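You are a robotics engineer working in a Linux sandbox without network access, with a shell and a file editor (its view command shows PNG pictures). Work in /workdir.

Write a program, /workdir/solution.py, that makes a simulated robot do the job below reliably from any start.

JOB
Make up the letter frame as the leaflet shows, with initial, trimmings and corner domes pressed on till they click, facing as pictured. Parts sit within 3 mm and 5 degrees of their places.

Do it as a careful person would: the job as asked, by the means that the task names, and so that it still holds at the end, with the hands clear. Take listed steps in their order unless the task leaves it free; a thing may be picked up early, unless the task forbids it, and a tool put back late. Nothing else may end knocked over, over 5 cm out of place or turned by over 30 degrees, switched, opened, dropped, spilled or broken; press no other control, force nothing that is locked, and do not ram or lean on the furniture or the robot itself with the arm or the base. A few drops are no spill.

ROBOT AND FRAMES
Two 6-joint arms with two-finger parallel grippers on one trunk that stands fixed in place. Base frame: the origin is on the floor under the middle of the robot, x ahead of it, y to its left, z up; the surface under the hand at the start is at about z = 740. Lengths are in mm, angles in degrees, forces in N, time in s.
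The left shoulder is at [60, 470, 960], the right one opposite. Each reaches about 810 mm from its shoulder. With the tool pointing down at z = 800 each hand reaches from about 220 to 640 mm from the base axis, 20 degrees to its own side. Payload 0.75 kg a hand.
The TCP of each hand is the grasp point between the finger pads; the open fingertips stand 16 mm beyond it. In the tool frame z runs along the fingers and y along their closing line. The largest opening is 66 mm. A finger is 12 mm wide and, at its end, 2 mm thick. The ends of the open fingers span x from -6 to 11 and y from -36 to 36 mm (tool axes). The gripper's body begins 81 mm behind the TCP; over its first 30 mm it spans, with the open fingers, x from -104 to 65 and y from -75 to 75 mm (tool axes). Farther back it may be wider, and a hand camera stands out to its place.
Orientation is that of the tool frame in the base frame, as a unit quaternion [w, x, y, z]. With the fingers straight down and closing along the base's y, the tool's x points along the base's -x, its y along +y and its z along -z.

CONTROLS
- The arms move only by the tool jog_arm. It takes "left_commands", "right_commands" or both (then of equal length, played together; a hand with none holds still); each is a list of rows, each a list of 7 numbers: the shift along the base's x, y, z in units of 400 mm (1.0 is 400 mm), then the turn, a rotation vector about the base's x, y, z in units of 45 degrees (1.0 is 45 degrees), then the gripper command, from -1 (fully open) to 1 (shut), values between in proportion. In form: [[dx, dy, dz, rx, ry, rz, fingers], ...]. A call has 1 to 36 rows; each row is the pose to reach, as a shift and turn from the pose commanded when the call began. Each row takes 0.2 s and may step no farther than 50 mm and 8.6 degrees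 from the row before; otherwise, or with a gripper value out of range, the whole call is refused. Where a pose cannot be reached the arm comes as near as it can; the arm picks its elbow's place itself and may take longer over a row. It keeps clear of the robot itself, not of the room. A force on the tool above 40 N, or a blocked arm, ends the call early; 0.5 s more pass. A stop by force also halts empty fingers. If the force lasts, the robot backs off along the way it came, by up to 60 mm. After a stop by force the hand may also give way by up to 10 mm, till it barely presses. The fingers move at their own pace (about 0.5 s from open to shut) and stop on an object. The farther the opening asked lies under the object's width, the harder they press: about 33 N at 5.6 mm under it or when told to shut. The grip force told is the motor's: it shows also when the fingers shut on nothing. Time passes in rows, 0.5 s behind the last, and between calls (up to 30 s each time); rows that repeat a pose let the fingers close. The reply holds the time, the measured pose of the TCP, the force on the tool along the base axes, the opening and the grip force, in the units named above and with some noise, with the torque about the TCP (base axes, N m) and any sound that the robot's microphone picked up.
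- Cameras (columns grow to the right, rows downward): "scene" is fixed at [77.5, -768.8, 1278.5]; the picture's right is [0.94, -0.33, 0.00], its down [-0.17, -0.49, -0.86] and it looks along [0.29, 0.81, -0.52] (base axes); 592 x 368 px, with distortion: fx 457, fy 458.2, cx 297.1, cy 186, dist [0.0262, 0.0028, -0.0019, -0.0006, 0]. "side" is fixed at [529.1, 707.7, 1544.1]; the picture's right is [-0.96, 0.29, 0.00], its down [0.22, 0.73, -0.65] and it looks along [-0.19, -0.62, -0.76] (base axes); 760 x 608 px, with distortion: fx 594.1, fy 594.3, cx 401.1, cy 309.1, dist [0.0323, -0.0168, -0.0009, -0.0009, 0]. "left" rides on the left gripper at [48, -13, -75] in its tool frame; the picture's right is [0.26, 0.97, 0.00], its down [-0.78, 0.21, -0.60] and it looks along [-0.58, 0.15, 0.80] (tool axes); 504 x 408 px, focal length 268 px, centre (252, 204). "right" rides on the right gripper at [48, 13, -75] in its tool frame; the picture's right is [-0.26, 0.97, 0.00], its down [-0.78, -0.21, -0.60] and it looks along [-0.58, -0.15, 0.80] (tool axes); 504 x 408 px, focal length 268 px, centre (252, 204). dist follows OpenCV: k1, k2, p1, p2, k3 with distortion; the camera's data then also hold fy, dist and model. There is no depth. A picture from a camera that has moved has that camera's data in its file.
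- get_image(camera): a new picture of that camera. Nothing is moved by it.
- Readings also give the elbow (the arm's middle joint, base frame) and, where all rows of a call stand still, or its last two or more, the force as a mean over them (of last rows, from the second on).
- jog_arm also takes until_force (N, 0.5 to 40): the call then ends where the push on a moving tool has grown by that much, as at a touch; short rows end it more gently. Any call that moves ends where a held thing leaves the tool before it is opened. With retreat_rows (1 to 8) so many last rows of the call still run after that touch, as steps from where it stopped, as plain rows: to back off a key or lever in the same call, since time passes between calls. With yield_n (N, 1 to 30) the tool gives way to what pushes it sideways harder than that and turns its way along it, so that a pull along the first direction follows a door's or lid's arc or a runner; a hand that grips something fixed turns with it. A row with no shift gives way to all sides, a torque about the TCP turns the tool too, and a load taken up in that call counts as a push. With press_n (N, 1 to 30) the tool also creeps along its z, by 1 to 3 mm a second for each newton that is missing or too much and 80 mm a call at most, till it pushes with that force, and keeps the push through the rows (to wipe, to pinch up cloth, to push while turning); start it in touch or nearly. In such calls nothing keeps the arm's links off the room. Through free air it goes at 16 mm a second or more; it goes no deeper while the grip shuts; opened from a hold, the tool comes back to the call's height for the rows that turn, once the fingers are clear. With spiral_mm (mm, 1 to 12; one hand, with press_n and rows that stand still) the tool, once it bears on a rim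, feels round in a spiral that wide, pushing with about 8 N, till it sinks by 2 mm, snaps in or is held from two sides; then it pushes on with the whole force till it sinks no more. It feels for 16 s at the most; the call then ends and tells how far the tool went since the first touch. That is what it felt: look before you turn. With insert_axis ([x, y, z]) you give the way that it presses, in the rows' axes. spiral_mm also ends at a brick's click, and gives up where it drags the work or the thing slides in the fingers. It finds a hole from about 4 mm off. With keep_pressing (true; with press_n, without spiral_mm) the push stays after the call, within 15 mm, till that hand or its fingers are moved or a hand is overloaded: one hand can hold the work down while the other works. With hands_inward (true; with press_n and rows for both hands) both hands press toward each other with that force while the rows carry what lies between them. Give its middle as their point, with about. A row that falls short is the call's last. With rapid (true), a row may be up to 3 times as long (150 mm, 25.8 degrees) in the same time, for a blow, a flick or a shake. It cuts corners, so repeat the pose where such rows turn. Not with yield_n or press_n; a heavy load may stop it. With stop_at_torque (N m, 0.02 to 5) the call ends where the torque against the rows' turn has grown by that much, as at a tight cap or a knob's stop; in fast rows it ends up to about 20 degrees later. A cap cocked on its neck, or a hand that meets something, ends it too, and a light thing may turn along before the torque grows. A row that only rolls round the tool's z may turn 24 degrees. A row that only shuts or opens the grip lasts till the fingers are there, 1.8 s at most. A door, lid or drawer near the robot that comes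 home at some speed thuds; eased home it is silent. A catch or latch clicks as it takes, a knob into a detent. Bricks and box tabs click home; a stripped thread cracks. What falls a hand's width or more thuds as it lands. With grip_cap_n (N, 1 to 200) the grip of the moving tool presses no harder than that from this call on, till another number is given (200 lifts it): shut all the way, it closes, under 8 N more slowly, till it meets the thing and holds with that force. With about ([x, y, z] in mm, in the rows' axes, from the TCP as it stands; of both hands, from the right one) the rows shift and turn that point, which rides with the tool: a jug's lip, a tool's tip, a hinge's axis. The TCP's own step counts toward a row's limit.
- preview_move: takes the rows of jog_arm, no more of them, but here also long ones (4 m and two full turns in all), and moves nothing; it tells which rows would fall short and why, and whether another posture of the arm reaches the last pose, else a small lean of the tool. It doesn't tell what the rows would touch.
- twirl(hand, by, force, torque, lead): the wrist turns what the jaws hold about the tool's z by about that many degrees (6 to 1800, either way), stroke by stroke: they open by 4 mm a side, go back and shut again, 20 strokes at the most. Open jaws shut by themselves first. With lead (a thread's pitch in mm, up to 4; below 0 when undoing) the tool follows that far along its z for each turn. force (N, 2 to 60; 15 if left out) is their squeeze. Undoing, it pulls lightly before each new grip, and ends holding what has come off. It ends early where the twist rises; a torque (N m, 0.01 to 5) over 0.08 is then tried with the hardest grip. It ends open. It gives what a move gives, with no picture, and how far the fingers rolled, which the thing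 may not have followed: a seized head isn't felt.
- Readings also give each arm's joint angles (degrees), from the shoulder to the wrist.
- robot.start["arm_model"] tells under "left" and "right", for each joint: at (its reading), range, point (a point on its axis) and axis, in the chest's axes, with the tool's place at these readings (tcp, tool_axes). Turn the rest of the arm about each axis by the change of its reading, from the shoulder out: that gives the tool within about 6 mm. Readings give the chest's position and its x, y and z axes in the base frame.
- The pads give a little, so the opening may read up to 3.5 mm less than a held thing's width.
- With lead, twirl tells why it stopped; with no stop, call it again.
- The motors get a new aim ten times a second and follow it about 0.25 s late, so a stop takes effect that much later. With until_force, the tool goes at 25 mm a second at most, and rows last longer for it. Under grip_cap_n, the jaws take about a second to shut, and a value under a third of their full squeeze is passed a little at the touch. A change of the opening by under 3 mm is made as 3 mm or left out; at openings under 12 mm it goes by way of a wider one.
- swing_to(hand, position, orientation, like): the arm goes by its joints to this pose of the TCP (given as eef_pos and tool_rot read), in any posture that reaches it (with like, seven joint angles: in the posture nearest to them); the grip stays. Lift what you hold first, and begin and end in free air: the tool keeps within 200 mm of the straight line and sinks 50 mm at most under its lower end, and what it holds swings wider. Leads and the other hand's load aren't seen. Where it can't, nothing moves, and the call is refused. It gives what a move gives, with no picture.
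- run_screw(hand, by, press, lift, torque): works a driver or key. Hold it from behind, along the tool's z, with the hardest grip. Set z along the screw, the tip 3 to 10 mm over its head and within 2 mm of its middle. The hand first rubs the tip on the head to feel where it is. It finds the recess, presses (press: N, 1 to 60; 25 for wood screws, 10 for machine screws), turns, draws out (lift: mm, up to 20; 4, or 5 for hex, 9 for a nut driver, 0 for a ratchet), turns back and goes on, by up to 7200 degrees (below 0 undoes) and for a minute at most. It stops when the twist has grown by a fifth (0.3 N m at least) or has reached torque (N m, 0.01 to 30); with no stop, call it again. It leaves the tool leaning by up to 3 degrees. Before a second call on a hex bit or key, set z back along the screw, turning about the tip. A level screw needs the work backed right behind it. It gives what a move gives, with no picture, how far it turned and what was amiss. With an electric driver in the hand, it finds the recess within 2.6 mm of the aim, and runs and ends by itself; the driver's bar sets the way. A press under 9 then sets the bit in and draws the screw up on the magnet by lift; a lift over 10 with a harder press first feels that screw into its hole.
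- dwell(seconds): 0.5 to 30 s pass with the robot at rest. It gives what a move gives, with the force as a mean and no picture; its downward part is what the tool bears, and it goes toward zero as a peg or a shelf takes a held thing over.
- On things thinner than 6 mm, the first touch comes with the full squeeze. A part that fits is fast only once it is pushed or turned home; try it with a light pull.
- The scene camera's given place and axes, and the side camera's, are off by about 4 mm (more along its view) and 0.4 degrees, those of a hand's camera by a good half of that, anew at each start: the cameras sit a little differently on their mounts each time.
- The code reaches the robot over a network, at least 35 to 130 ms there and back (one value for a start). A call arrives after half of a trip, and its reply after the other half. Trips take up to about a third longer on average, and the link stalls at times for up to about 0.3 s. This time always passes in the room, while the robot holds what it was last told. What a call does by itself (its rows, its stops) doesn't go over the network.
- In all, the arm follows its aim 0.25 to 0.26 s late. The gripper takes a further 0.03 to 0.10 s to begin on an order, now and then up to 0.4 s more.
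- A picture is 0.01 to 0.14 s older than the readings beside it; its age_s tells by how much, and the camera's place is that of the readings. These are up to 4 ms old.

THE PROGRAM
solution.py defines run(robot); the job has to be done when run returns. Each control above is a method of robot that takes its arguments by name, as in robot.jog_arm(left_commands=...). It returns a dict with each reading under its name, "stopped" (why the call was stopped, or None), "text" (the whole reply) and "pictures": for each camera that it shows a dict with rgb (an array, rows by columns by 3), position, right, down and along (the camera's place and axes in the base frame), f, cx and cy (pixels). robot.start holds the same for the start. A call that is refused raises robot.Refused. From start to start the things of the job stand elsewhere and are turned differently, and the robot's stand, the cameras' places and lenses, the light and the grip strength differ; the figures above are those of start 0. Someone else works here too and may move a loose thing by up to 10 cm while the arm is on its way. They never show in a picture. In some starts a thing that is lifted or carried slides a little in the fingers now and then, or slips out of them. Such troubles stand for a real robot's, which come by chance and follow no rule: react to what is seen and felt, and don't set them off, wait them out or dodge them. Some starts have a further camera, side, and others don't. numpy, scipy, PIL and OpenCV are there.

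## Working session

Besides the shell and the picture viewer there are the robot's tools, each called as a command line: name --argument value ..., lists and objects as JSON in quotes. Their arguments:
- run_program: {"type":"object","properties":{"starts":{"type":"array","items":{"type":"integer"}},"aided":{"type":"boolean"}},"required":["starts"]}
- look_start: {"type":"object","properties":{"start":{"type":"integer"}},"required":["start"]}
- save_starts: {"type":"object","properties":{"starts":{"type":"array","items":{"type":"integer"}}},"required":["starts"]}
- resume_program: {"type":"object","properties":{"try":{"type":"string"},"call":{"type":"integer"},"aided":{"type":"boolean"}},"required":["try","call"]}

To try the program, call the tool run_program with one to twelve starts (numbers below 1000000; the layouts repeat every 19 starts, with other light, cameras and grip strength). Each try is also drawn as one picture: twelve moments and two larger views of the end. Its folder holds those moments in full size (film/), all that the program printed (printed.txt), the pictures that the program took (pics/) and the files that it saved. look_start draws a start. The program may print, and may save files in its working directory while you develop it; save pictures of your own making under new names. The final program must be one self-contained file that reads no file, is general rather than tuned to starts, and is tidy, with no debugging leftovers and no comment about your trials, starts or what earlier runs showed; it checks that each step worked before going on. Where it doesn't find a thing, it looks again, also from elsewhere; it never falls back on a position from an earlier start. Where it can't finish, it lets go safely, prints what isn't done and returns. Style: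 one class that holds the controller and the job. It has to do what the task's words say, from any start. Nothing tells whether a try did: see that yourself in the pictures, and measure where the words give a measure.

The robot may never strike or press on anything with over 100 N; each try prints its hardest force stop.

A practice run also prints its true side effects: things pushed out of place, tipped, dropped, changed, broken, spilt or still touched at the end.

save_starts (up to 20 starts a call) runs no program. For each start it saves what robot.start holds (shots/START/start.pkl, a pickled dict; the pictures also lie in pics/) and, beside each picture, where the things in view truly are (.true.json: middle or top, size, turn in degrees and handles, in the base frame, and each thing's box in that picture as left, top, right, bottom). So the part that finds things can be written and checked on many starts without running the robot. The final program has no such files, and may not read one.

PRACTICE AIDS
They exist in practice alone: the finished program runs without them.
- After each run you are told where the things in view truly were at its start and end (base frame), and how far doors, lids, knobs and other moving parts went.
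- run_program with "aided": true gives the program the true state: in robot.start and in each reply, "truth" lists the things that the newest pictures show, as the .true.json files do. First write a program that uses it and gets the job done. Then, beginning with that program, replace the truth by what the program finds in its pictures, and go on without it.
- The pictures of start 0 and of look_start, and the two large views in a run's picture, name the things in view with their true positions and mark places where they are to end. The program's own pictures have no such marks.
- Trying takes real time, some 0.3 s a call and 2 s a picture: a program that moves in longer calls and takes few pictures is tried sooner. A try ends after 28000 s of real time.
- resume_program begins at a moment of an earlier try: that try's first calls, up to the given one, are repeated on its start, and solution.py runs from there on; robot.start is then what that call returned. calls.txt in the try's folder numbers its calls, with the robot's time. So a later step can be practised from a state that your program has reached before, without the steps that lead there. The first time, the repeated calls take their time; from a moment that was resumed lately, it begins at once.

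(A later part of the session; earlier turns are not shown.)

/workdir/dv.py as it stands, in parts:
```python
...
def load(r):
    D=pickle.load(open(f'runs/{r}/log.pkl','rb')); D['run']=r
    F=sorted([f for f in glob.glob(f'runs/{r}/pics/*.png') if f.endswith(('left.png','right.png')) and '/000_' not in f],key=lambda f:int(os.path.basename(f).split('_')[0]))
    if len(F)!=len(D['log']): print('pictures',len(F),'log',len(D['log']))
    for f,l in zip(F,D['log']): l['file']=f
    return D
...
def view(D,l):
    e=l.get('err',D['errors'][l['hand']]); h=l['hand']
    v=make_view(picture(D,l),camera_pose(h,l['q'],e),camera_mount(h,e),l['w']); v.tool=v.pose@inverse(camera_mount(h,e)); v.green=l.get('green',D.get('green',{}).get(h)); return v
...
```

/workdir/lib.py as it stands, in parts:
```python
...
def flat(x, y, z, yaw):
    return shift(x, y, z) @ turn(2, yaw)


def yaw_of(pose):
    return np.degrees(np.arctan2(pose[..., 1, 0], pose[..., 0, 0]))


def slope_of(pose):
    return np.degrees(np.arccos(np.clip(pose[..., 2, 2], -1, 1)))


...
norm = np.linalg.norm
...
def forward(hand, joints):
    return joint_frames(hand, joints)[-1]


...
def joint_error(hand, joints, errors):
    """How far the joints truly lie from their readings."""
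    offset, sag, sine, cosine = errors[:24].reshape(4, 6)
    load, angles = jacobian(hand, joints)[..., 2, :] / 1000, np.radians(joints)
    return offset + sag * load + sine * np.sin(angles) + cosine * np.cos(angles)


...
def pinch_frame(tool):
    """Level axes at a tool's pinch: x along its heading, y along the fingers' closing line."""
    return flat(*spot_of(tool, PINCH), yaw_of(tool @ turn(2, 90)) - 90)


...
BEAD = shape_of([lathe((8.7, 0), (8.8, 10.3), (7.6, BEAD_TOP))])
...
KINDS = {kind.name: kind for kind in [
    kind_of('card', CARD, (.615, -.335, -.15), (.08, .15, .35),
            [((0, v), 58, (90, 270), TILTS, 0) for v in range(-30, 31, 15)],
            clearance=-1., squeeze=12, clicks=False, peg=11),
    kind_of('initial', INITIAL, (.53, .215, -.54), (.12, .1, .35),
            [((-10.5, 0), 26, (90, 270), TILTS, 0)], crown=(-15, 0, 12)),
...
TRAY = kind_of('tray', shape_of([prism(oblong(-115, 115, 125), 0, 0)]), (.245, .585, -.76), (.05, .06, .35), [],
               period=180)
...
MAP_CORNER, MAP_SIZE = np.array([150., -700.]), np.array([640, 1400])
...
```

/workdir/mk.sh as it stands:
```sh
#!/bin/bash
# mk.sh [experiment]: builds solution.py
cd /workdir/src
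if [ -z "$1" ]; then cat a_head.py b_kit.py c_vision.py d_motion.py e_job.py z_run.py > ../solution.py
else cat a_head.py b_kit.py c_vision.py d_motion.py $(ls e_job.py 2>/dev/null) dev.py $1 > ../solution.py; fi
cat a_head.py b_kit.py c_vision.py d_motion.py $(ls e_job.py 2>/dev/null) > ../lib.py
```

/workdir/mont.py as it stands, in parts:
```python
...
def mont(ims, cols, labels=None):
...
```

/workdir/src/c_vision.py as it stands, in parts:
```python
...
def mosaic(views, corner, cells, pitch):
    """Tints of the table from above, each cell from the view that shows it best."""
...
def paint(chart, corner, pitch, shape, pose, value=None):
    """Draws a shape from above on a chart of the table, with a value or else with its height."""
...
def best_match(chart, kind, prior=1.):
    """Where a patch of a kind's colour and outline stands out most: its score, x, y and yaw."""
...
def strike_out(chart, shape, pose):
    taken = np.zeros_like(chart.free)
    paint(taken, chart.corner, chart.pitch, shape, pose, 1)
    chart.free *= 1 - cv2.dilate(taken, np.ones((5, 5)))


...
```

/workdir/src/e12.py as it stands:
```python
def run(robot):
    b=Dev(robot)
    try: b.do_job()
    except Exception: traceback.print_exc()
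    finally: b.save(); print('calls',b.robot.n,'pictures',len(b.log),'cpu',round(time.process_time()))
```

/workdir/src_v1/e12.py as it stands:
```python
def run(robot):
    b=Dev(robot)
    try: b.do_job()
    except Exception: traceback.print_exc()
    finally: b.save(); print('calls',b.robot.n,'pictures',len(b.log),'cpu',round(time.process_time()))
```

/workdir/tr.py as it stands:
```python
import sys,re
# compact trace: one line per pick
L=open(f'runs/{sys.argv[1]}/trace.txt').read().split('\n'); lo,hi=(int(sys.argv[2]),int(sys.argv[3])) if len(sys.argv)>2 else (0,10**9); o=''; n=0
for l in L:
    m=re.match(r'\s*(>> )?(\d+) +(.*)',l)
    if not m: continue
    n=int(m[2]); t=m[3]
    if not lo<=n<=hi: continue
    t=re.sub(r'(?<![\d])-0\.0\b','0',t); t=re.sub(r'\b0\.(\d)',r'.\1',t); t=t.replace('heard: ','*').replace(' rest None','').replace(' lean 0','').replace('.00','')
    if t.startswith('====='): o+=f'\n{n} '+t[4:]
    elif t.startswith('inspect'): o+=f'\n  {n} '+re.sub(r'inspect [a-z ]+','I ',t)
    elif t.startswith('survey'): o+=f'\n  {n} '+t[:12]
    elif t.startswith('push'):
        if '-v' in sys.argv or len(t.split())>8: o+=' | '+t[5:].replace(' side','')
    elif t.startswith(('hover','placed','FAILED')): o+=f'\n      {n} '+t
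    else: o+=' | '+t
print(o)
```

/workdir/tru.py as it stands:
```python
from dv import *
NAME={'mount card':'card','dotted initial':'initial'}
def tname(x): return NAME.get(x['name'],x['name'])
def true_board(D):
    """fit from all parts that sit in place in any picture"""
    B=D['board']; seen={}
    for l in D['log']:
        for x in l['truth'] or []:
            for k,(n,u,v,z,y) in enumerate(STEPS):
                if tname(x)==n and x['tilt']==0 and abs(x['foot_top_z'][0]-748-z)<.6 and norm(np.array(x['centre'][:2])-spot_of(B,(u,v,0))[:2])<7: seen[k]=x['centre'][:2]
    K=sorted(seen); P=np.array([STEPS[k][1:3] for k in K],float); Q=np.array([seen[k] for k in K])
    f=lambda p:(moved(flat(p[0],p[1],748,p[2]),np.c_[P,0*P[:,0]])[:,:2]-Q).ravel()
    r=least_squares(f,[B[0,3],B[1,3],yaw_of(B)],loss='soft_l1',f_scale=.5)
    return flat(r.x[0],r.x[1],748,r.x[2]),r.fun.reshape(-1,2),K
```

```bash
cd /workdir && for r in 019_start19 019_start21; do grep -E "=====|cap |crack|heard" runs/$r/trace.txt | tr '\n' ' ' | sed 's/=====/\n/g' | cut -c1-260; done; cat src/e14.py
```

```text
137 
 large rose 200 cap 14 26.50 12.60 202 cap 18 26.10 16.50 204 cap 22 26.10 19.60 206 cap 26 25.70 24.20    >> 208 heard: crack 208 cap 30 22.60 33.00 210 
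 small rose 274 cap 14 20.30 12.90 276 cap 18 20.70 15.50 278 cap 22 20.30 19.60 280 cap 26 20.30 25.90 282 cap 30 19.50 32.60 284 cap 200 19.90 32.90 286 
 medium rose 356 cap 14 23.80 12.10 358 cap 18 23.40 15.00 360 cap 22 23.40 19.50 362 cap 26 23.00 25.80 364 cap 30 21.40 32.70 366 cap 200 21.40 32.70 368 
 small rose 417 cap 14 21.40 13.00 419 cap 18 20.70 16.30 421 cap 22 20.70 19.80 423 cap 26 20.70 27.40 425 cap 30 19.90 33.20 427 cap 200 20.30 33.50 429 
 large rose 472 cap 14 27.70 11.10 474 cap 18 27.30 16.80 476 cap 22 27.30 18.40 478 cap 26 26.50 23.50    >> 480 heard: crack 480 cap 30 23.40 33.30 482 
 butterfly 554 cap 14 25.40 12.20 556 cap 18 25.40 15.90 558 cap 22 25.40 19.20 560 cap 26 25.00 26.10 562 cap 30 24.20 32.80 564 cap 200 24.20 33.00 566 
 leaf sprig 634 cap 14 14.00 11.60 636 cap 18 14.00 18.20 638 cap 22 14.00 19.00 640 cap 26 13.70 25.20 642 cap 30 13.70 33.10 644 cap 200 13.70 33.20 
130 
 large rose 197 cap 14 26.20 12.90 199 cap 18 25.90 15.70 201 cap 22 25.90 19.70 203 cap 26 24.60 23.10    >> 205 heard: crack 205 cap 30 20.80 33.10 207 
 small rose 288 cap 14 21.80 12.10 290 cap 18 21.40 16.50 292 cap 22 21.40 19.80 294 cap 26 21.10 25.30 296 cap 30 19.80 32.70 298 cap 200 19.50 33.30 300 
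 medium rose 367 cap 14 23.00 13.90 369 cap 18 23.00 16.80 371 cap 22 23.00 20.00 373 cap 26 23.00 25.50 375 cap 30 21.10 32.90 377 cap 200 20.80 32.90 379 
 small rose 404 
 large rose 423 
 butterfly 476 
 leaf sprig 
def drops(s):
    rng=np.random.default_rng(1)
    s.parts = [Record(kind=KINDS[name], pose=None, done=False, regrips=0) for name, *_ in STEPS]
    s.survey()
    # turning a snapped rose
    name,*pl=STEPS[6]; s.fit_part(name,flat(*pl)); part=[p for p in s.parts if p.done][0]
    grips=s.grips_for(part); rel=s.relief(part); c={h:s.grip_costs(h,grips,part.pose,rel,14) for h in HANDS}; move=s.best_move(grips,c,c); h=move.hand
    tool=part.pose@move.grip; s.travel(h,shift(z=33)@tool,move.width+14); s.lower_onto(h,tool,PINCH); s.set_fingers(h,0,grip_cap_n=22); s.look(h)
    t0=s.tool(h); s.glide(h,part.pose@turn(2,12)@inverse(part.pose)@t0,2); s.trace('twisted',rotation_between(t0,s.tool(h)),s.now[h+'_moment']); s.let_go(h,move.width+8)
    pose,score=measure(s.look(h),part.kind,part.pose); s.trace('turned by',score,yaw_of(pose)-yaw_of(part.pose),[x for x in s.truth or [] if x['name']==name])
    for idx,tip in ((0,0),(2,0),(3,50),(5,0),(8,45),(10,0),(11,0),(16,0),(17,50),(7,0),(9,0),(4,0),(18,0),(1,0),(14,0)):
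        name,*pl=STEPS[idx]; place=flat(*pl); s.tag=name; s.trace('=====',name)
        part=min([p for p in s.parts if p.kind.name==name and not p.done and not p.regrips],key=lambda p:norm((p.pose-s.board@place)[:2,3]))
        try:
            if not s.inspect(part): continue
            grips=s.grips_for(part); rel=s.relief(part); c={h:s.grip_costs(h,grips,part.pose,rel,14) for h in HANDS}; move=s.best_move(grips,c,c); h=move.hand
            if not s.pick_up(part,move): continue
            tl=180-slope_of(move.grip); tgt=spot_of(s.board@place,(0,0,0)); nat=np.degrees(np.arctan2(*(tgt-SHOULDER[h])[1::-1]))
            far=shift(*tgt)@shift(z=50)@pointing(nat,tl+tip); away=(s.tool(h)-far)[:3,3]*[1,1,0]; away*=60/norm(away)
            s.travel(h,shift(*away)@far); s.check_hold(); s.held=None
            path=[s.joints_for(h,shift(*away*f)@far) for f in (.6,.2,-.2,-.6)]; path=[q+play_of_joints(h,q)[0] for q in path]
            if tip: s.play(h,path[:2]); s.play(h,[s.aim[h]]*3,move.width+16)
            else: s.play(h,path,move.width+16)
        except InterruptedError as e: s.trace('stop',e)
        part.regrips=1; s.held=None; s.play(h,[s.aim[h]]*3,66); s.rise(h,15)
        p=spot_of(s.tool(h),PINCH); V=[]; pts=moved(flat(*(tgt[:2]+away[:2]*.3),752,0),circle(part.kind.size/2,0))
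        for k in range(3):
            V.append(s.look_at(pts,140+.6*part.kind.size,unlike=V))
            if k==0:
                T=[x for x in s.truth or [] if part.kind.name.split()[-1] in x['name']]; s.trace('truth',[(x['name'],x['centre'],x['tilt']) for x in T if x['centre'][1]>s.board[1,3]-150])
        part.pose=flat(*tgt[:2],748,0)
def run(robot):
    b=Dev(robot)
    try:
        b.prepare()
        if abs(b.board[0,3]-440)<20 and b.board[1,3]<0: drops(b)
        else: b.prepare=lambda:0; b.do_job()
    except Exception: traceback.print_exc()
    finally: b.save(); print('calls',b.robot.n,'pictures',len(b.log),'cpu',round(time.process_time()))
```

```bash
cd /workdir && grep -H -B2 -A2 -iE "slip|stopped|leaves|left the" runs/0{19,20,21}*/trace.txt | cut -c1-200 | head -70; cat runs/021_start33/printed.txt runs/021_start38/printed.txt runs/020*/printed.txt
```

```text
FAILED the butterfly would not go on
FAILED the corner dome would not go on
FAILED the corner dome would not go on
Stopped: the corner dome would not go on
Not done: butterfly, corner dome, corner dome, corner dome
calls 2151 pictures 350 cpu 136
the left arm was stopped: stopped in row 5 (left hand): the held thing left the tool; the commanded pose is now the measured one
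the left arm was stopped: stopped in row 6 (left hand): the held thing left the tool; the commanded pose is now the measured one
FAILED no grip brings the corner dome to its place
FAILED no grip brings the corner dome to its place
Not done: corner dome, corner dome
calls 1525 pictures 201 cpu 76
FAILED the butterfly would not go on
Not done: butterfly
calls 2033 pictures 229 cpu 111
the left arm was stopped: stopped in row 32 (left hand): the held thing left the tool; the commanded pose is now the measured one
FAILED the yellow bead would not go on
FAILED the corner dome would not go on
Not done: yellow bead, corner dome
calls 2039 pictures 253 cpu 108
```

```bash
cd /workdir && grep -n -iE "held thing|left the tool" runs/0*/calls.txt runs/0*/printed.txt | cut -c1-220; python3 tr.py 021_start38 1054 1290 | cut -c1-300; python3 tr.py 020_start38 | grep -v survey | awk '/^[0-9]+ = /{p=($0 ~ /yellow/)} p' | cut -c1-300 | head; head -5 runs/021_start38/calls.txt
```

```text
runs/020_start38/printed.txt:1:the left arm was stopped: stopped in row 32 (left hand): the held thing left the tool; the commanded pose is now the measured one
runs/021_start38/printed.txt:1:the left arm was stopped: stopped in row 5 (left hand): the held thing left the tool; the commanded pose is now the measured one
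runs/021_start38/printed.txt:2:the left arm was stopped: stopped in row 6 (left hand): the held thing left the tool; the commanded pose is now the measured one

      1054 placed .65 [-.2 -.3 .0] -1.72
1054 = long moulding [.0 79.0] cpu 62
  1058 I .77 .74 [424.5 237.0 740.0] 1.13 [4.5 1.0] | plan left .67 tilt 10 | above left .56 [-1.3 .4] -.05 | rise -.51 | shut 21.10 .70 [.1 -.2] .12
  1082 I .65 .74 [447.7 226.8 740.0] 1.93 [-29.4 11.7]
  1085 I .76 .74 [448.1 226.7 740.0] 1.92 [.4 -.1] | plan left .64 tilt 10 | above left .50 [-1.8 .3] .14 | rise -.63 | shut 21.10 .57 [0 .2] .74
      1108 hover .46 [-.8 -.3] 1.60 .54 21.10 | at [-.4 .5 .3] | -6.7/2 -11.5/3 -15.8/2 -20.0/5 -19.9/1 [.1 .1] | set 0 0 -.66 11
      1126 placed .60 [-.5 .1 0] -.26
1126 = long moulding [.0 -79.0] cpu 65
  1130 I .81 .74 [325.3 380.1 740.0] 168.06 [-.7 .1] | plan left .09 tilt 5 | above left .57 [-1.6 .4] .07 | rise -.53 | shut 21.10 .64 [-.1 .0] .04
  1157 I .82 .74 [326.4 379.5 740.0] 168.63 [1.2 -.8] | plan left .09 tilt 5 | above left .57 [-1.6 .4] .08 | rise -.53 | shut 21.10 .64 [.1 -.1] .13
      1184 hover .50 [-.3 -2.5] .02 .08 21.10 | at [-.8 -.3 -.1] | -1.9/2 -4.1/1 -6.1/1 -7.9/2 -9.2/3 -10.5/2 -11.6/2 -13.2/3 -15.5/3 -18.0/2 -18.2/1 [-1.0 1.8] | set 0 0 .95 11
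      1207 placed .59 [.7 .1 0] -.27
1207 = short moulding [-104.0 .0] cpu 69
  1210 I .78 .73 [293.7 307.1 740.0] 7.03 [-.3 -.9] | plan left .11 tilt 5 | above left .50 [-1.1 .2] .05 | rise -.40 | shut 21.10 .71 [-.1 -.3] .17
      1235 hover .69 [-.2 .0] .20 .13 21.10 | at [.4 .3 0] | -4.1/2 -7.4/3 -11.1/2 -13.5/8 -13.5/6 [-1.0 .3] | set 0 0 -.52 11
      1249 placed .57 [-1.0 .9 0] -.33
1249 = short moulding [104.0 .0] cpu 70
  1252 I .82 .74 [454.7 455.4 740.0] 171.78 [.7 -.6] | plan left 3.31 tilt 20 lean -4 | above left .49 [-1.1 .3] .02 | rise -.62 | shut 21.10 .66 [-.1 .3] .34
      1274 hover .58 [.0 0] -.03 -.04 21.10 | at [-.5 .6 1.0] | -2.5/3 -5.6/2 -8.2/4 -10.9/4 -13.6/4 -13.9/4 [-.4 -.2] | set 0 0 .36 11
      1287 placed .52 [.2 -.1 0] -.02
1287 = corner dome [-104.0 79.0] cpu 72
290 = yellow bead [-30.0 -47.0] cpu 47
  295 I .28 .93 [342.1 -286.2 744.0] -56.77 [.1 -.2] | plan right 1.12 tilt 30 | above right -1.30 [-5.9 1.2 .0] 20
  303 I .38 .94 [416.9 -352.8 744.0] -61.68 [74.7 -66.6]
  306 I .17 .95 [417.1 -352.7 744.0] -61.90 [.2 .1] | plan right 4 tilt  rest ([236.5 -6.2 740.0] -90.07) | above right .94 [.1 -.2 .0]  | shut 1.15 17.20 .91 [-.5 -.2 0] -1
  343 I .08 .92 [236.3 -5.2 740.0] -89.53 [-.2 1.0]
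  371 I .09 .94 [236.8 -5.1 740.0] -89.98 [.8 .9]
  398 I .09 .92 [236.5 -5.0 740.0] -89.21 [.5 1.0]
      421 FAILED the yellow bead would not go on
1 1.9 s swing_to
2 3.8 s swing_to
3 3.9 s get_image
4 4.0 s get_image
5 5.1 s dwell
```

```bash
cd /workdir && python3 tr.py 020_start38 | grep -v survey | cut -c1-200 | awk '{print}' | grep -nE "^[0-9]+ =|hover| I " | cut -c1-110 | sed -n 1,200p | grep -vE "px" | head -70; for r in 020_start38 021_start38 021_start33 021_start35 020_start33; do echo $r; grep hover runs/$r/trace.txt | awk '{print}' | grep -E "\[[-0-9. ]* -(1\.[0-9]|[2-9]\.[0-9])\]" | cut -c1-80; done
```

```text
2:139 = card [.0 18.0] cpu 34
3:  143 I .80 .87 [263.9 156.4 750.0] -3.90 [-.1 -1.6] | plan left .04 tilt  | above left .94 [.1 .4 -.1] -.03
4:  177 I .08 [314.3 172.8 750.0] -119.67 [50.3 16.3]
5:  204 I .39 .73 [450.9 64.3 747.9] -87.10 [-3.1 .3] | plan left .03 tilt 5 | above left .45 [1.3 .5 .3] -.15
6:  211 I .44 .71 [451.1 64.2 747.9] -87.09 [.2 0] | plan left .03 tilt 5 | above left .45 [1.2 .4 .4] -.14 | 
9:249 = initial [.0 18.0] cpu 46
10:  252 I .60 .70 [281.3 -50.0 740.0] -108.15 [1.3 0] | plan left .08 tilt  | above left .66 [-.1 0 -.5] -.11
13:290 = yellow bead [-30.0 -47.0] cpu 47
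14:  295 I .28 .93 [342.1 -286.2 744.0] -56.77 [.1 -.2] | plan right 1.12 tilt 30 | above right -1.30 [-5.9 1.
15:  303 I .38 .94 [416.9 -352.8 744.0] -61.68 [74.7 -66.6]
16:  306 I .17 .95 [417.1 -352.7 744.0] -61.90 [.2 .1] | plan right 4 tilt  rest ([236.5 -6.2 740.0] -90.07) |
17:  343 I .08 .92 [236.3 -5.2 740.0] -89.53 [-.2 1.0]
18:  371 I .09 .94 [236.8 -5.1 740.0] -89.98 [.8 .9]
19:  398 I .09 .92 [236.5 -5.0 740.0] -89.21 [.5 1.0]
21:421 = white bead [.0 -47.0] cpu 70
22:  424 I .71 .93 [416.4 -178.1 744.0] -157.24 [.4 -.1] | plan right .58 tilt 20 | above right .94 [.2 .1 .0]
25:484 = blue bead [30.0 -47.0] cpu 72
26:  487 I .39 .94 [289.8 -221.7 744.0] -65.96 [-.2 .3] | plan right .49 tilt 20 | above right .92 [-.8 1.3 .0
29:545 = large rose [67.0 43.0] cpu 74
30:  549 I .55 .87 [408.9 -235.9 744.0] -97.04 [.9 .1] | plan right 1.20 tilt 25 | above right .75 [.2 .6 .4] 
33:596 = small rose [50.0 8.0] cpu 75
34:  599 I .66 .86 [356.4 -170.9 744.0] -67.07 [.4 -.9] | plan right .66 tilt 15 | above right .80 [.1 .8 .2] 
36:  649 I .67 .88 [356.8 -171.1 744.0] -66.96 [.5 -.2] | plan right .65 tilt 15 | above right .79 [-.1 1.0 .1
38:  685 I .65 .87 [358.4 -170.2 744.0] -68.15 [1.5 .9] | plan right .66 tilt 15 | above right .82 [.2 .6 .1] 
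40:  724 I .63 .85 [357.9 -170.3 744.0] -68.44 [-.5 -.1] | plan right .67 tilt 15 | above right .80 [.3 .6 .1]
43:764 = medium rose [74.0 -19.0] cpu 79
44:  767 I .42 .88 [335.2 -343.3 744.0] -87.15 [1.2 .7] | plan right .48 tilt 10 | above right .87 [-.2 -.2 -.
47:810 = small rose [-52.0 -4.0] cpu 79
48:  813 I .49 .89 [454.6 -358.2 744.0] 42.80 [.6 -.2] | plan right 4 tilt  rest ([266.5 -6.3 740.0] -60.07) |
49:  848 I .33 .84 [266.5 -5.6 740.0] -59.18 [0 .7] | plan left  tilt  | above left .76 [-.3 .6 -.2] -.35 | sh
52:905 = large rose [-67.0 -43.0] cpu 81
53:  909 I .56 .88 [282.6 -278.8 744.0] -27.02 [.6 -.8] | plan right 2.36 tilt 35 | above right .70 [-.5 1.0 .
56:947 = butterfly [-62.0 40.0] cpu 82
57:  950 I .43 .70 [461.7 -300.3 744.0] -132.06 [-.3 1.7] | plan right 4 tilt  rest ([296.5 -6.3 740.0] -90.07
58:  982 I .12 .71 [296.8 -7.1 740.0] -89.52 [.2 -.8] | plan left  tilt  | above left .60 [-.3 .7 -.1] -.22 | 
61:1022 = leaf sprig [59.0 -50.0] cpu 85
62:  1026 I .54 .79 [476.3 -184.9 744.0] -47.16 [2.3 3.1] | plan right 6.50 tilt 15 rest ([286.5 -6.3 740.0] -
63:  1056 I .32 .84 [286.3 -5.9 740.0] -45.32 [-.2 .4] | plan left 2.25 tilt 15 | above left .78 [-.2 .6 .4] -
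66:1104 = long moulding [.0 79.0] cpu 86
67:  1108 I .77 .74 [424.0 236.4 740.0] 1.08 [2.0 .4] | plan left .66 tilt 10 | above left .66 [-.1 .7 -.7] -.
70:1157 = long moulding [.0 -79.0] cpu 88
71:  1160 I .81 .75 [324.8 379.1 740.0] 168.09 [.8 -.9] | plan left .09 tilt 5 | above left .70 [.8 .2 -.8] .0
75:1221 = short moulding [-104.0 .0] cpu 90
76:  1224 I .76 .74 [293.4 306.8 740.0] 7.10 [1.4 .8] | plan left .11 tilt 5 | above left .62 [.8 .8 -.7] .06 
85:1360 = short moulding [104.0 .0] cpu 94
86:  1363 I .82 .75 [454.9 453.8 740.0] 171.80 [.9 -.2] | plan left 3.29 tilt 20 lean -4 | above left .63 [.2 
89:1408 = corner dome [-104.0 79.0] cpu 95
90:  1413 I .34 .74 [297.1 -163.1 744.0] 1.29 [1.1 .9] | plan left 1.72 tilt 30 | above left .82 [-.5 .6 -.3] 
93:1476 = corner dome [104.0 79.0] cpu 97
94:  1480 I .33 .71 [349.4 -227.9 744.0] 2.81 [1.4 .1] | plan right .48 tilt 20 | above right .86 [-.3 .3 .2] 
97:  1556 I .33 .71 [350.6 -226.3 744.0] 2.25 [1.2 1.5] | plan right .48 tilt 20 | above right .90 [-.5 .3 0] 
100:  1617 I .32 .73 [349.7 -226.2 744.0] -.86 [-.9 .1] | plan right .48 tilt 20 | above right .86 [-.6 .3 0] 
102:  1662 I .34 .76 [351.2 -226.8 744.0] -.10 [1.5 -.6] | plan right .48 tilt 20 | above right .86 [-.2 .4 -.
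105:  1721 I .34 .68 [351.1 -226.1 744.0] 3.16 [-.1 .6] | plan right .48 tilt 20 | above right .85 [-.1 .3 .1]
109:1788 = corner dome [-104.0 -79.0] cpu 101
110:  1792 I .05 .18 [526.3 -53.8 740.0] 9.28 [11.4 -18.3]
111:  1866 I .34 .76 [402.4 -292.6 744.0] 5.36 [.4 -.6] | plan right 2.85 tilt 40 | above right .90 [-.3 .8 .4
113:  1914 I .33 .67 [402.9 -290.6 744.0] .55 [.5 1.9] | plan right 2.85 tilt 40 | above right .88 [.2 .4 .2] 
116:1980 = corner dome [104.0 -79.0] cpu 107
117:  1984 I .33 .75 [275.7 -335.5 744.0] 1.21 [-.3 -1.5] | plan right .15 tilt 5 | above right .81 [.2 .4 -.3
020_start38
580 hover 0.49 px 3.28 [1.7 0.4 -4.4] [-0.1 3.1 0.1] 26.90
629 hover 0.67 px 5.39 [5.4 1.5 -7.6] [0.3 4.8 -0.1] 21.10
673 hover 0.65 px 4.88 [4.9 0.5 -6.4] [-0.1 4.6 0.2] 21.10
709 hover 0.68 px 4.36 [4.3 1.0 -5.9] [-0.1 6.0 0.1] 21.10
1324 hover 0.66 px 1.31 [-2.4 -0.2 -1.1] [0.1 -1.4 -0.2] 21.10
1336 hover 0.67 px 1.36 [-0.2 -0.2 -1.0] [0.1 -1.4 -0.2] 21.10
1528 hover 0.91 px 8.03 [-2.1 -0.1 -2.4] [0.0 -0.7 -0.0] 15.20
1595 hover 0.85 px 7.33 [-1.5 -0.1 -3.2] [0.0 -1.9 -0.0] 14.80
1706 hover 0.84 px 7.53 [-1.8 -0.1 -1.8] [0.0 3.0 -0.0] 15.20
021_start38
277 hover 0.65 [-0.5 -1.2] -0.64 0.40 17.20
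1184 hover 0.50 [-0.3 -2.5] 0.02 0.08 21.10
021_start33
021_start35
020_start33
1484 hover 0.63 px 0.72 [-0.2 -0.4 -1.3] [0.0 -1.2 0.4] 21.00
1789 hover 0.91 px 4.06 [-0.3 -0.1 -1.0] [0.0 7.1 -0.0] 15.10
1988 hover 0.73 px 1.17 [0.7 0.1 -1.4] [-0.1 3.1 0.0] 15.10
```

```bash
cd /workdir && python3 tr.py 021_start38 0 965 -v | grep -B1 -A5 "rest (\[23" | cut -c1-420; python3 - <<'E'
from tru import *
D=load('021_start38')
L=[l for l in D['log'] if l['tag'] in('pick_up','grip') and l['hand']=='left' and forward('left',l['q'])[0,3]<260]
for l in L: T=forward('left',l['q']); print(l['n'],l['tag'],l['name'],l['q'],T[:3,3],180-slope_of(T),yaw_of(pinch_frame(T)), (forward('left',l['q']+joint_error('left',l['q'],l['err']))-T)[:3,3])
cv2.imwrite('t.png',np.hstack([cv2.imread(l['file']) for l in L if l['tag']=='grip'][:3]))
E
```

```text
658 = small rose [-52.0 -4.0] cpu 51
  661 I .50 .89 [455.0 -358.0 744.0] 42.95 [1.0 .0] | plan right 4 tilt  rest ([237.3 -5.9 740.0] -90.05) | above right .85 [.4 .2] -.04 | -2.3/7 -2.4/11 -2.3/11 [-1.4 -.4] | rise -.36 | shut 21.10 .75 [.1 0] .22
      682 hover .76 [0 .1] -.15 -.18 21.10 | -1.5/3 -1.6/2 -1.6/1 [.0 -.6]
  697 I .30 .82 [237.7 -7.1 740.0] -88.97 [.4 -1.2] | plan left  tilt  | above left .77 [.5 .1] -.38 | -.1/4 .0/1 [-.1 .4] | rise 3.23 | shut 21.40 .70 [.1 -.2] .01
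      719 hover .54 [-.1 .3] -.29 -.18 21.40 | at [1.9 1.7 3.1] | -.1/11 -.2/12 -.4/13 -.5/4 [.4 .5] | set 0 0 9.74 7
      732 hover .33 [-.5 -.2] 3.17 -7.58 21.10
      736 hover .47 [-.6 -.9] 6.09 -17.89 21.10 | -.2/3 -.3/1 [-.1 .3]
--
870 = butterfly [-62.0 40.0] cpu 56
  873 I .43 .72 [462.2 -300.2 744.0] -131.95 [.2 -.2] | plan right 4 tilt  rest ([237.3 -5.9 740.0] -90.05) | above right .62 [.4 .2] .04 | -2.7/2 -3.6/7 -3.6/11 -3.7/5 [-.2 .4] | rise -.34 | shut 25.40 .63 [-.2 -.1] -2.61
      899 hover .61 [.0 .0] .30 .03 25.40 | -1.9/3 -2.1/5 -1.7/2 [-.4 -1.0]
  914 I .07 .72 [237.1 -6.0 740.0] -90.02 [-.2 -.2] | plan left  tilt  | above left .56 [.2 .5] -.41 | .0/3 0/1 [-.1 -.1] | rise 2.95 | shut 25.40 .48 [1.2 .3] 4.49
      943 hover .54 [-.1 .1] -.03 -.14 25.40 | at [-1.4 -.6 1.3] | *snap | -3.7/4 -5.1/7 -5.7/11 -5.7/6 [.3 -.2] | set 0 0 2.64 10
      963 placed .69 [-.7 .2 0] -.16
963 = leaf sprig [59.0 -50.0] cpu 60
701 pick_up small rose [-69.67  42.17  74.89  -0.42  60.89  18.78] [239.4 -17.9 806.3] 2.080353752944717 -88.254376031639 [ 0.2   0.39 -0.98]
712 grip small rose [-69.58  46.22  76.4   -0.49  56.8   19.09] [237.5 -10.8 763.2] 0.7120503674750296 -88.40454251500667 [ 0.08  0.55 -1.06]
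715 grip small rose [-69.52  46.27  76.24  -0.53  56.83  19.07] [238.12 -11.32 763.39] 0.7920895644102757 -88.30207868029316 [ 0.08  0.55 -1.06]
750 pick_up small rose [-69.42  42.03  75.13  -0.62  60.52  20.99] [241.09 -17.57 806.52] 2.3868448569874374 -90.10428585719065 [ 0.18  0.38 -1.  ]
764 grip small rose [-69.61  46.53  76.    -0.6   57.1   20.59] [237.1  -11.39 762.21] 0.629853816045113 -89.86984706745994 [ 0.08  0.56 -1.06]
767 grip small rose [-69.63  46.48  76.12  -0.54  57.11  20.57] [236.82 -10.81 762.09] 0.5393553857454947 -89.9119955803899 [ 0.09  0.56 -1.05]
918 pick_up butterfly [-69.15  41.47  75.1   -0.62  60.57  20.57] [243.89 -18.09 811.72] 2.9144181122302655 -89.41679008591508 [ 0.17  0.36 -1.  ]
936 grip butterfly [-69.39  46.17  76.5   -0.71  56.89  20.6 ] [238.2   -9.72 763.2 ] 0.7427436804950673 -89.60292477018692 [ 0.07  0.55 -1.06]
939 grip butterfly [-69.45  46.17  76.41  -0.53  56.71  20.48] [238.6  -10.82 763.59] 0.8363994063386144 -89.64385233318211 [ 0.08  0.54 -1.06]
```

```bash
cd /workdir && for r in 019_start19 020_start33 021_start33; do grep -A2 "kind_of('leaf sprig'" runs/$r/solution.py; grep -E "^PINCH|def tip_drop" -A0 runs/$r/solution.py; grep "self.trace('shut'" runs/$r/solution.py; done; python3 - <<'E'
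from tru import *
D=load('021_start35')
L=[l for l in D['log'] if l['tag']=='grip' and l['name']=='leaf sprig']
ims=[]
for l in L:
    im=cv2.imread(l['file']); c=(110,250) 
    ims.append(cv2.resize(np.uint8(255*(im[70:220,170:340]/255)**.7),None,fx=2,fy=2,interpolation=cv2.INTER_CUBIC))
ims=ims[0::2]+ims[1::2]
cv2.imwrite('t.png',mont(ims,len(ims)//2,[l['n'] for l in L[0::2]+L[1::2]]))
E
```

```text
    kind_of('leaf sprig', SPRIG, (-.075, -.105, -.31), (.05, .08, .3), [((-2, 0), 14, [0], range(15, 61, 5))]),
    round_kind('small rose', SMALL_ROSE, 22, (-.28, .445, -.67), (.15, .08, .5)),
    round_kind('medium rose', MEDIUM_ROSE, 24.5, (.6, .575, -.6), (.17, .08, .5)),
PINCH = np.array([4., 0., 12.])    # the spot between the pads that holds a part, in tool axes
--
def tip_drop(tilt):
        self.trace('shut', rise, width, score, spot_of(inverse(self.tool(hand) @ shift(*PINCH)), spot_of(gripped @ move.grip, PINCH)),
    kind_of('leaf sprig', SPRIG, (-.075, -.105, -.31), (.05, .08, .3),
            [((-2, 0), 14, [0], range(15, 61, 5), 0), ((-2.9, -.8), 14, [15], range(30, 61, 5), 4),
             ((-2.9, .8), 14, [-15], range(30, 61, 5), 4)]),
PINCH = np.array([4., 0., 12.])    # the spot between the pads that holds a part, in tool axes
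--
def tip_drop(tilt):
        self.trace('shut', rise, width, score, (inverse(tool) @ (gripped - centred))[:3, 3], wrapped(yaw_of(gripped) - yaw_of(pose)))
    kind_of('leaf sprig', SPRIG, (-.075, -.105, -.31), (.05, .08, .3),
            [((-2, 0), 14, [0], range(15, 61, 5), 0), ((-2.9, -.8), 14, [15], range(30, 61, 5), 4),
             ((-2.9, .8), 14, [-15], range(30, 61, 5), 4)]),
PINCH = np.array([4., 0., 12.])    # the spot between the pads that holds a part, in tool axes
--
def tip_drop(tilt):
        self.trace('shut', width, score, (inverse(pinch_frame(tool)) @ (gripped - centred))[:2, 3], wrapped(yaw_of(gripped) - yaw_of(pose)))
```

View /workdir/t.png

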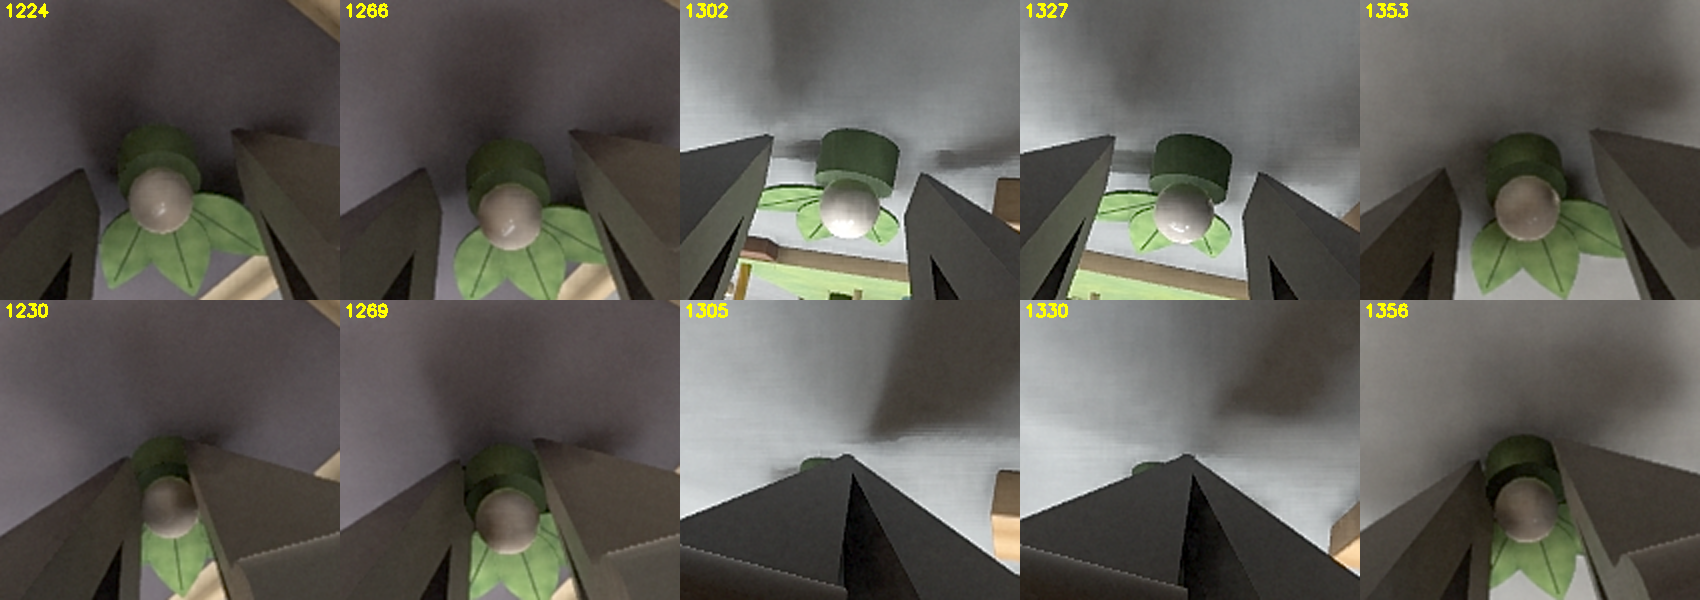

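```bash
cd /workdir && ./mk.sh e12.py && cat > t1.py <<'E'
from tru import *
YB={'021_start35':(484,-394)}
for r in ['021_start35','021_start12','021_start33','021_start38','020_start33','020_start38','019_start19','019_start21']:
    D=load(r); S=[l for l in D['log'] if l['tag']=='survey'][:7]
    V=[view(D,l) for l in S]; ch=mosaic(V,MAP_CORNER,tuple(MAP_SIZE//2),2.)
    _,x,y,yaw=best_match(ch,TRAY); w=np.zeros_like(ch.free); paint(w,ch.corner,ch.pitch,TRAY.shape,flat(x,y,744,yaw),1)
    print(r,'green',V[-1].green)
    for name in ('yellow bead','corner dome'):
        ch.free[:]=1
        for k in range(6):
            s,x,y,_=best_match(ch,KINDS[name],w); m=norm(ch.grid-[x,y],axis=-1)<6.5
            print('  ',name[:3],round(s,2),(int(x),int(y)),np.median(ch.tints[m],0),end=';' if k%3<2 else '\n'); strike_out(ch,BEAD,flat(x,y,744,0))
E
python3 t1.py
```

```text
021_start35 green [156.   182.88 108.37]
   yel 0.46 (482, -394) [ 0.36 -0.09 -0.  ];   yel 0.06 (402, -292) [ 0.42 -0.22 -0.51];   yel 0.06 (540, -384) [ 0.46 -0.3  -0.54]
   yel 0.05 (472, -338) [ 0.45 -0.13 -0.69];   yel 0.03 (426, -404) [ 0.29  0.26 -0.15];   yel 0.03 (532, -330) [0.26 0.29 0.02]
   cor 0.67 (484, -394) [ 0.37 -0.15 -0.05];   cor 0.45 (540, -384) [ 0.46 -0.3  -0.54];   cor 0.42 (404, -292) [ 0.42 -0.22 -0.51]
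   cor 0.42 (472, -338) [ 0.45 -0.13 -0.69];   cor 0.19 (434, -454) [ 0.4   0.09 -0.91];   cor 0.11 (614, -368) [ 0.56  0.13 -0.33]
021_start12 green [139.4  159.74  94.09]
   yel 0.38 (356, -350) [ 0.33 -0.04  0.02];   yel 0.05 (300, -232) [ 0.46 -0.37 -0.82];   yel 0.04 (490, -354) [ 0.49  0.19 -0.15]
   yel 0.04 (358, -292) [ 0.44 -0.22 -0.76];   yel 0.03 (416, -352) [ 0.43 -0.25 -0.61];   yel 0.03 (292, -406) [ 0.38 -0.04 -0.5 ]
   cor 0.52 (358, -350) [ 0.36 -0.1   0.  ];   cor 0.38 (292, -404) [ 0.41 -0.2  -0.58];   cor 0.35 (300, -232) [ 0.46 -0.37 -0.82]
   cor 0.34 (358, -292) [ 0.44 -0.22 -0.76];   cor 0.32 (416, -352) [ 0.43 -0.25 -0.61];   cor 0.18 (488, -352) [ 0.55  0.07 -0.13]
021_start33 green [142.52 161.85  86.27]
   yel 0.58 (464, -310) [ 0.38 -0.21 -0.03];   yel 0.05 (406, -192) [ 0.49 -0.36 -0.73];   yel 0.05 (524, -310) [ 0.47 -0.32 -0.75]
   yel 0.03 (466, -252) [ 0.44 -0.18 -0.69];   yel 0.03 (526, -256) [ 0.28  0.27 -0.06];   yel 0.03 (404, -364) [ 0.42 -0.1  -0.55]
   cor 0.82 (464, -308) [ 0.38 -0.21 -0.03];   cor 0.39 (524, -310) [ 0.47 -0.32 -0.75];   cor 0.38 (406, -192) [ 0.49 -0.36 -0.73]
   cor 0.36 (402, -364) [ 0.41 -0.1  -0.51];   cor 0.36 (464, -252) [ 0.45 -0.27 -0.69];   cor 0.17 (592, -304) [ 0.58  0.02 -0.24]
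021_start38 green [129.18 149.97  89.7 ]
   yel 0.2 (342, -286) [0.25 0.23 0.05];   yel 0.05 (348, -228) [ 0.46 -0.23 -0.68];   yel 0.05 (402, -292) [ 0.46 -0.23 -0.67]
   yel 0.05 (298, -164) [ 0.43 -0.25 -0.68];   yel 0.03 (276, -334) [ 0.45 -0.27 -0.67];   yel 0.02 (286, -280) [ 0.26  0.28 -0.14]
   cor 0.36 (276, -334) [ 0.45 -0.27 -0.67];   cor 0.36 (350, -228) [ 0.47 -0.3  -0.76];   cor 0.36 (402, -292) [ 0.46 -0.23 -0.67]
   cor 0.32 (298, -164) [ 0.43 -0.25 -0.68];   cor 0.27 (344, -284) [0.3  0.1  0.02];   cor 0.15 (476, -298) [ 0.56  0.03 -0.25]
020_start33 green [141.39 162.04  86.02]
   yel 0.56 (464, -308) [ 0.38 -0.22 -0.05];   yel 0.05 (406, -192) [ 0.47 -0.43 -0.75];   yel 0.04 (524, -310) [ 0.43 -0.25 -0.65]
   yel 0.04 (464, -250) [ 0.44 -0.18 -0.72];   yel 0.03 (526, -254) [ 0.27  0.27 -0.08];   yel 0.03 (404, -364) [ 0.44 -0.18 -0.64]
   cor 0.82 (466, -308) [ 0.39 -0.26 -0.06];   cor 0.42 (404, -364) [ 0.44 -0.18 -0.64];   cor 0.37 (524, -310) [ 0.43 -0.25 -0.65]
   cor 0.36 (406, -192) [ 0.47 -0.43 -0.75];   cor 0.35 (464, -250) [ 0.44 -0.18 -0.72];   cor 0.16 (594, -304) [ 0.58  0.05 -0.22]
020_start38 green [134.29 155.7   93.14]
   yel 0.2 (342, -286) [0.27 0.2  0.05];   yel 0.06 (350, -228) [ 0.45 -0.16 -0.79];   yel 0.05 (402, -292) [ 0.45 -0.23 -0.66]
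   yel 0.05 (296, -164) [ 0.48 -0.28 -0.68];   yel 0.04 (276, -336) [ 0.48 -0.17 -0.67];   yel 0.02 (284, -280) [ 0.27  0.28 -0.17]
   cor 0.36 (348, -228) [ 0.48 -0.28 -0.81];   cor 0.35 (402, -292) [ 0.45 -0.23 -0.66];   cor 0.32 (276, -336) [ 0.48 -0.17 -0.67]
   cor 0.32 (296, -164) [ 0.48 -0.28 -0.68];   cor 0.25 (344, -286) [0.3  0.05 0.03];   cor 0.15 (476, -298) [ 0.58  0.04 -0.26]
019_start19 green [142.05 154.71  81.56]
   yel 0.23 (342, -286) [0.26 0.22 0.08];   yel 0.06 (402, -292) [ 0.46 -0.23 -0.61];   yel 0.05 (348, -228) [ 0.49 -0.26 -0.81]
   yel 0.05 (296, -164) [ 0.47 -0.31 -0.78];   yel 0.04 (276, -336) [ 0.47 -0.2  -0.67];   yel 0.03 (286, -280) [ 0.27  0.27 -0.11]
   cor 0.37 (402, -292) [ 0.46 -0.23 -0.61];   cor 0.34 (276, -334) [ 0.45 -0.2  -0.67];   cor 0.31 (350, -228) [ 0.48 -0.26 -0.81]
   cor 0.31 (296, -164) [ 0.47 -0.31 -0.78];   cor 0.27 (344, -284) [0.31 0.09 0.05];   cor 0.12 (476, -298) [ 0.59  0.05 -0.27]
019_start21 green [133.19 149.45  79.78]
   yel 0.29 (430, -302) [0.3  0.07 0.08];   yel 0.06 (382, -180) [ 0.44 -0.25 -0.67];   yel 0.06 (434, -244) [ 0.43 -0.19 -0.7 ]
   yel 0.05 (488, -308) [ 0.46 -0.2  -0.58];   yel 0.04 (364, -354) [ 0.4  -0.04 -0.53];   yel 0.03 (580, -364) [ 0.3   0.27 -0.11]
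   cor 0.46 (488, -306) [ 0.43 -0.18 -0.53];   cor 0.44 (382, -180) [ 0.44 -0.25 -0.67];   cor 0.4 (364, -352) [ 0.42 -0.15 -0.58]
   cor 0.4 (436, -244) [ 0.47 -0.2  -0.7 ];   cor 0.37 (432, -302) [ 0.34 -0.04  0.05];   cor 0.09 (344, -184) [ 0.31  0.25 -0.47]
```

```bash
cd /workdir && ls shots | head -30 | tr '\n' ' '; python3 - <<'E'
import pickle
for n in (0,11,18):
    s=pickle.load(open(f'shots/{n}/start.pkl','rb'))
    print(s['chest position'],[ (j['at'],j['range']) for j in s['arm_model']['left']['joints']] if 'joints' in s['arm_model']['left'] else s['arm_model']['left'])
E
cat plans.py
```

```text
0 1 10 11 12 13 14 15 16 17 18 2 3 4 5 6 7 8 9 [-0.1, -0.1, 959.9] {'at': [59.99, 12.38, 0.0, 72.31, 0.02, 96.1, 59.86], 'range': [[-175.0, 175.0], [-104.0, 70.0], [0.0, 0.0], [2.0, 178.0], [-175.0, 175.0], [-105.0, 126.0], [-175.0, 175.0]], 'point': [[60.0, 470.0, -48.0], [60.0, 470.0, 0.0], [60.0, 470.0, 0.0], [121.2, 363.9, 280.3], [220.8, 191.5, 298.8], [270.6, 105.3, 308.0], [269.9, 106.5, 203.3]], 'axis': [[0.0, 0.0, -1.0], [0.866, 0.5001, 0.0], [0.0, 0.0, 0.0], [0.866, 0.5001, 0.0], [-0.4979, 0.8623, -0.0926], [0.866, 0.5001, -0.0003], [0.0072, -0.0118, 0.9999]], 'slides': [False, False, False, False, False, False, False], 'tcp': [269.3, 107.6, 108.3], 'tool_axes': [[-1.0, 0.0015, 0.0064], [0.0015, 0.9999, 0.0118], [-0.0064, 0.0118, -0.9999]]}
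[0.1, 0.0, 960.0] {'at': [54.46, 29.06, 0.0, 56.86, -0.03, 94.89, 54.43], 'range': [[-175.0, 175.0], [-104.0, 70.0], [0.0, 0.0], [2.0, 178.0], [-175.0, 175.0], [-105.0, 126.0], [-175.0, 175.0]], 'point': [[60.0, 470.0, -48.1], [60.0, 470.0, 0.0], [60.0, 470.0, 0.0], [175.0, 309.1, 233.3], [291.0, 146.7, 247.5], [348.9, 65.6, 254.6], [348.1, 66.8, 149.9]], 'axis': [[0.0, 0.0, -1.0], [0.8137, 0.5813, 0.0], [0.0, 0.0, 0.0], [0.8137, 0.5813, 0.0], [-0.5799, 0.8116, -0.0711], [0.8136, 0.5814, 0.0006], [0.0078, -0.0119, 0.9999]], 'slides': [False, False, False, False, False, False, False], 'tcp': [347.5, 68.0, 54.9], 'tool_axes': [[-1.0, -0.0004, 0.007], [-0.0003, 0.9999, 0.0119], [-0.007, 0.0119, -0.9999]]}
[0.0, 0.1, 960.1] {'at': [52.65, 20.54, 0.0, 68.42, -0.05, 91.76, 52.59], 'range': [[-175.0, 175.0], [-104.0, 70.0], [0.0, 0.0], [2.0, 178.0], [-175.0, 175.0], [-105.0, 126.0], [-175.0, 175.0]], 'point': [[60.0, 470.0, -48.0], [60.0, 470.0, 0.0], [60.0, 470.0, 0.0], [157.7, 342.0, 260.0], [279.0, 183.0, 263.7], [339.7, 103.5, 265.5], [338.9, 104.7, 160.7]], 'axis': [[0.0, 0.0, -1.0], [0.795, 0.6067, 0.0], [0.0, 0.0, 0.0], [0.795, 0.6067, 0.0], [-0.6066, 0.7948, -0.0181], [0.7949, 0.6067, 0.0008], [0.0071, -0.0106, 0.9999]], 'slides': [False, False, False, False, False, False, False], 'tcp': [338.3, 105.7, 65.7], 'tool_axes': [[-1.0, 0.0003, 0.0063], [0.0004, 0.9999, 0.0106], [-0.0063, 0.0106, -0.9999]]}
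from inst import *
import json
B={0:(437,70),1:(490,73),2:(532,66),3:(442,70),4:(547,64),5:(541,-74),6:(439,53),7:(493,80),8:(491,22),9:(488,68),10:(484,69),11:(589,17),12:(440,-30),13:(441,-19),14:(541,14),15:(543,17),16:(537,-22),17:(495,123),18:(593,76)}
NAME=dict(large='large rose',small='small rose',medium='medium rose',dome='corner dome',sprig='leaf sprig',fly='butterfly',white='white bead',blue='blue bead',yellow='yellow bead')
def scene(n):
    T={}
    for f in glob.glob(f'shots/{n}/pics/*.true.json'):
        j=json.load(open(f)); j=j if isinstance(j,list) else j.get('things') or list(j.values())[0]
        for t in j: T[(t['name'],*t['centre'])]=t
    M=[t for t in T.values() if t['name']=='corner dome']; c=np.mean([t['centre'] for t in M],0); tray=flat(c[0],c[1],744,M[0]['yaw'])@inverse(flat(332.5,-254,744,-97))
    b=FrameMaker.__new__(FrameMaker); b.board=flat(*B[n],748,-90); b.riser=None; b.active=None; b.parts=[]
    def add(name,pose): b.parts.append(Record(kind=KINDS[name],pose=pose,done=False,regrips=0))
    for k,(x,y,a) in REF.items(): add(NAME[k.rstrip('0123')],tray@flat(x,y,744,dict(white=300,blue=30,yellow=40).get(k,a)-97))
    for t in T.values():
        nm={'mount card':'card','dotted initial':'initial'}.get(t['name'],t['name'])
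        if nm in('card','initial','long moulding','short moulding'): add(nm,flat(*t['centre'][:2],t['foot_top_z'][0],t['yaw']))
    b.tray=tray@flat(377,-259.5,744,-97); b.right_limit=moved(b.tray,TRAY_RIM.solids[0])[:,1].min()-10
    return b
if __name__=='__main__':
  for n in map(int,sys.argv[1:]) if sys.argv[1:] else range(19):
    b=scene(n); o=f'{n:2d} '; t=time.time()
    for name,*pl in STEPS:
        place=flat(*pl); L=[p for p in b.parts if p.kind.name==name and not p.done]
        if not L: o+=' ?'+name; continue
        part=min(L,key=lambda p:norm((p.pose-b.board@place)[:2,3])); o+=' '+''.join(w[0] for w in name.split())+':'
        if name=='card': b.riser=part.pose
        for i in range(3):
            m=b.plan(part,place); tl=180-slope_of(m.grip); o+=f"{m.hand[0].upper()}{'-' if m.grip[2,0]>1e-3 else ''}{tl:.0f}"+('>' if m.rest is not None else (f'l{m.lean}' if m.lean else ''))
            if m.rest is None or m.cost>100: o+=f'({m.cost:.0f})' if m.cost>7 else ''; break
            part.pose=m.rest; part.regrips+=1
        part.done=True; part.pose=b.board@place
    print(o,f'{time.time()-t:.0f}s',flush=True)
```

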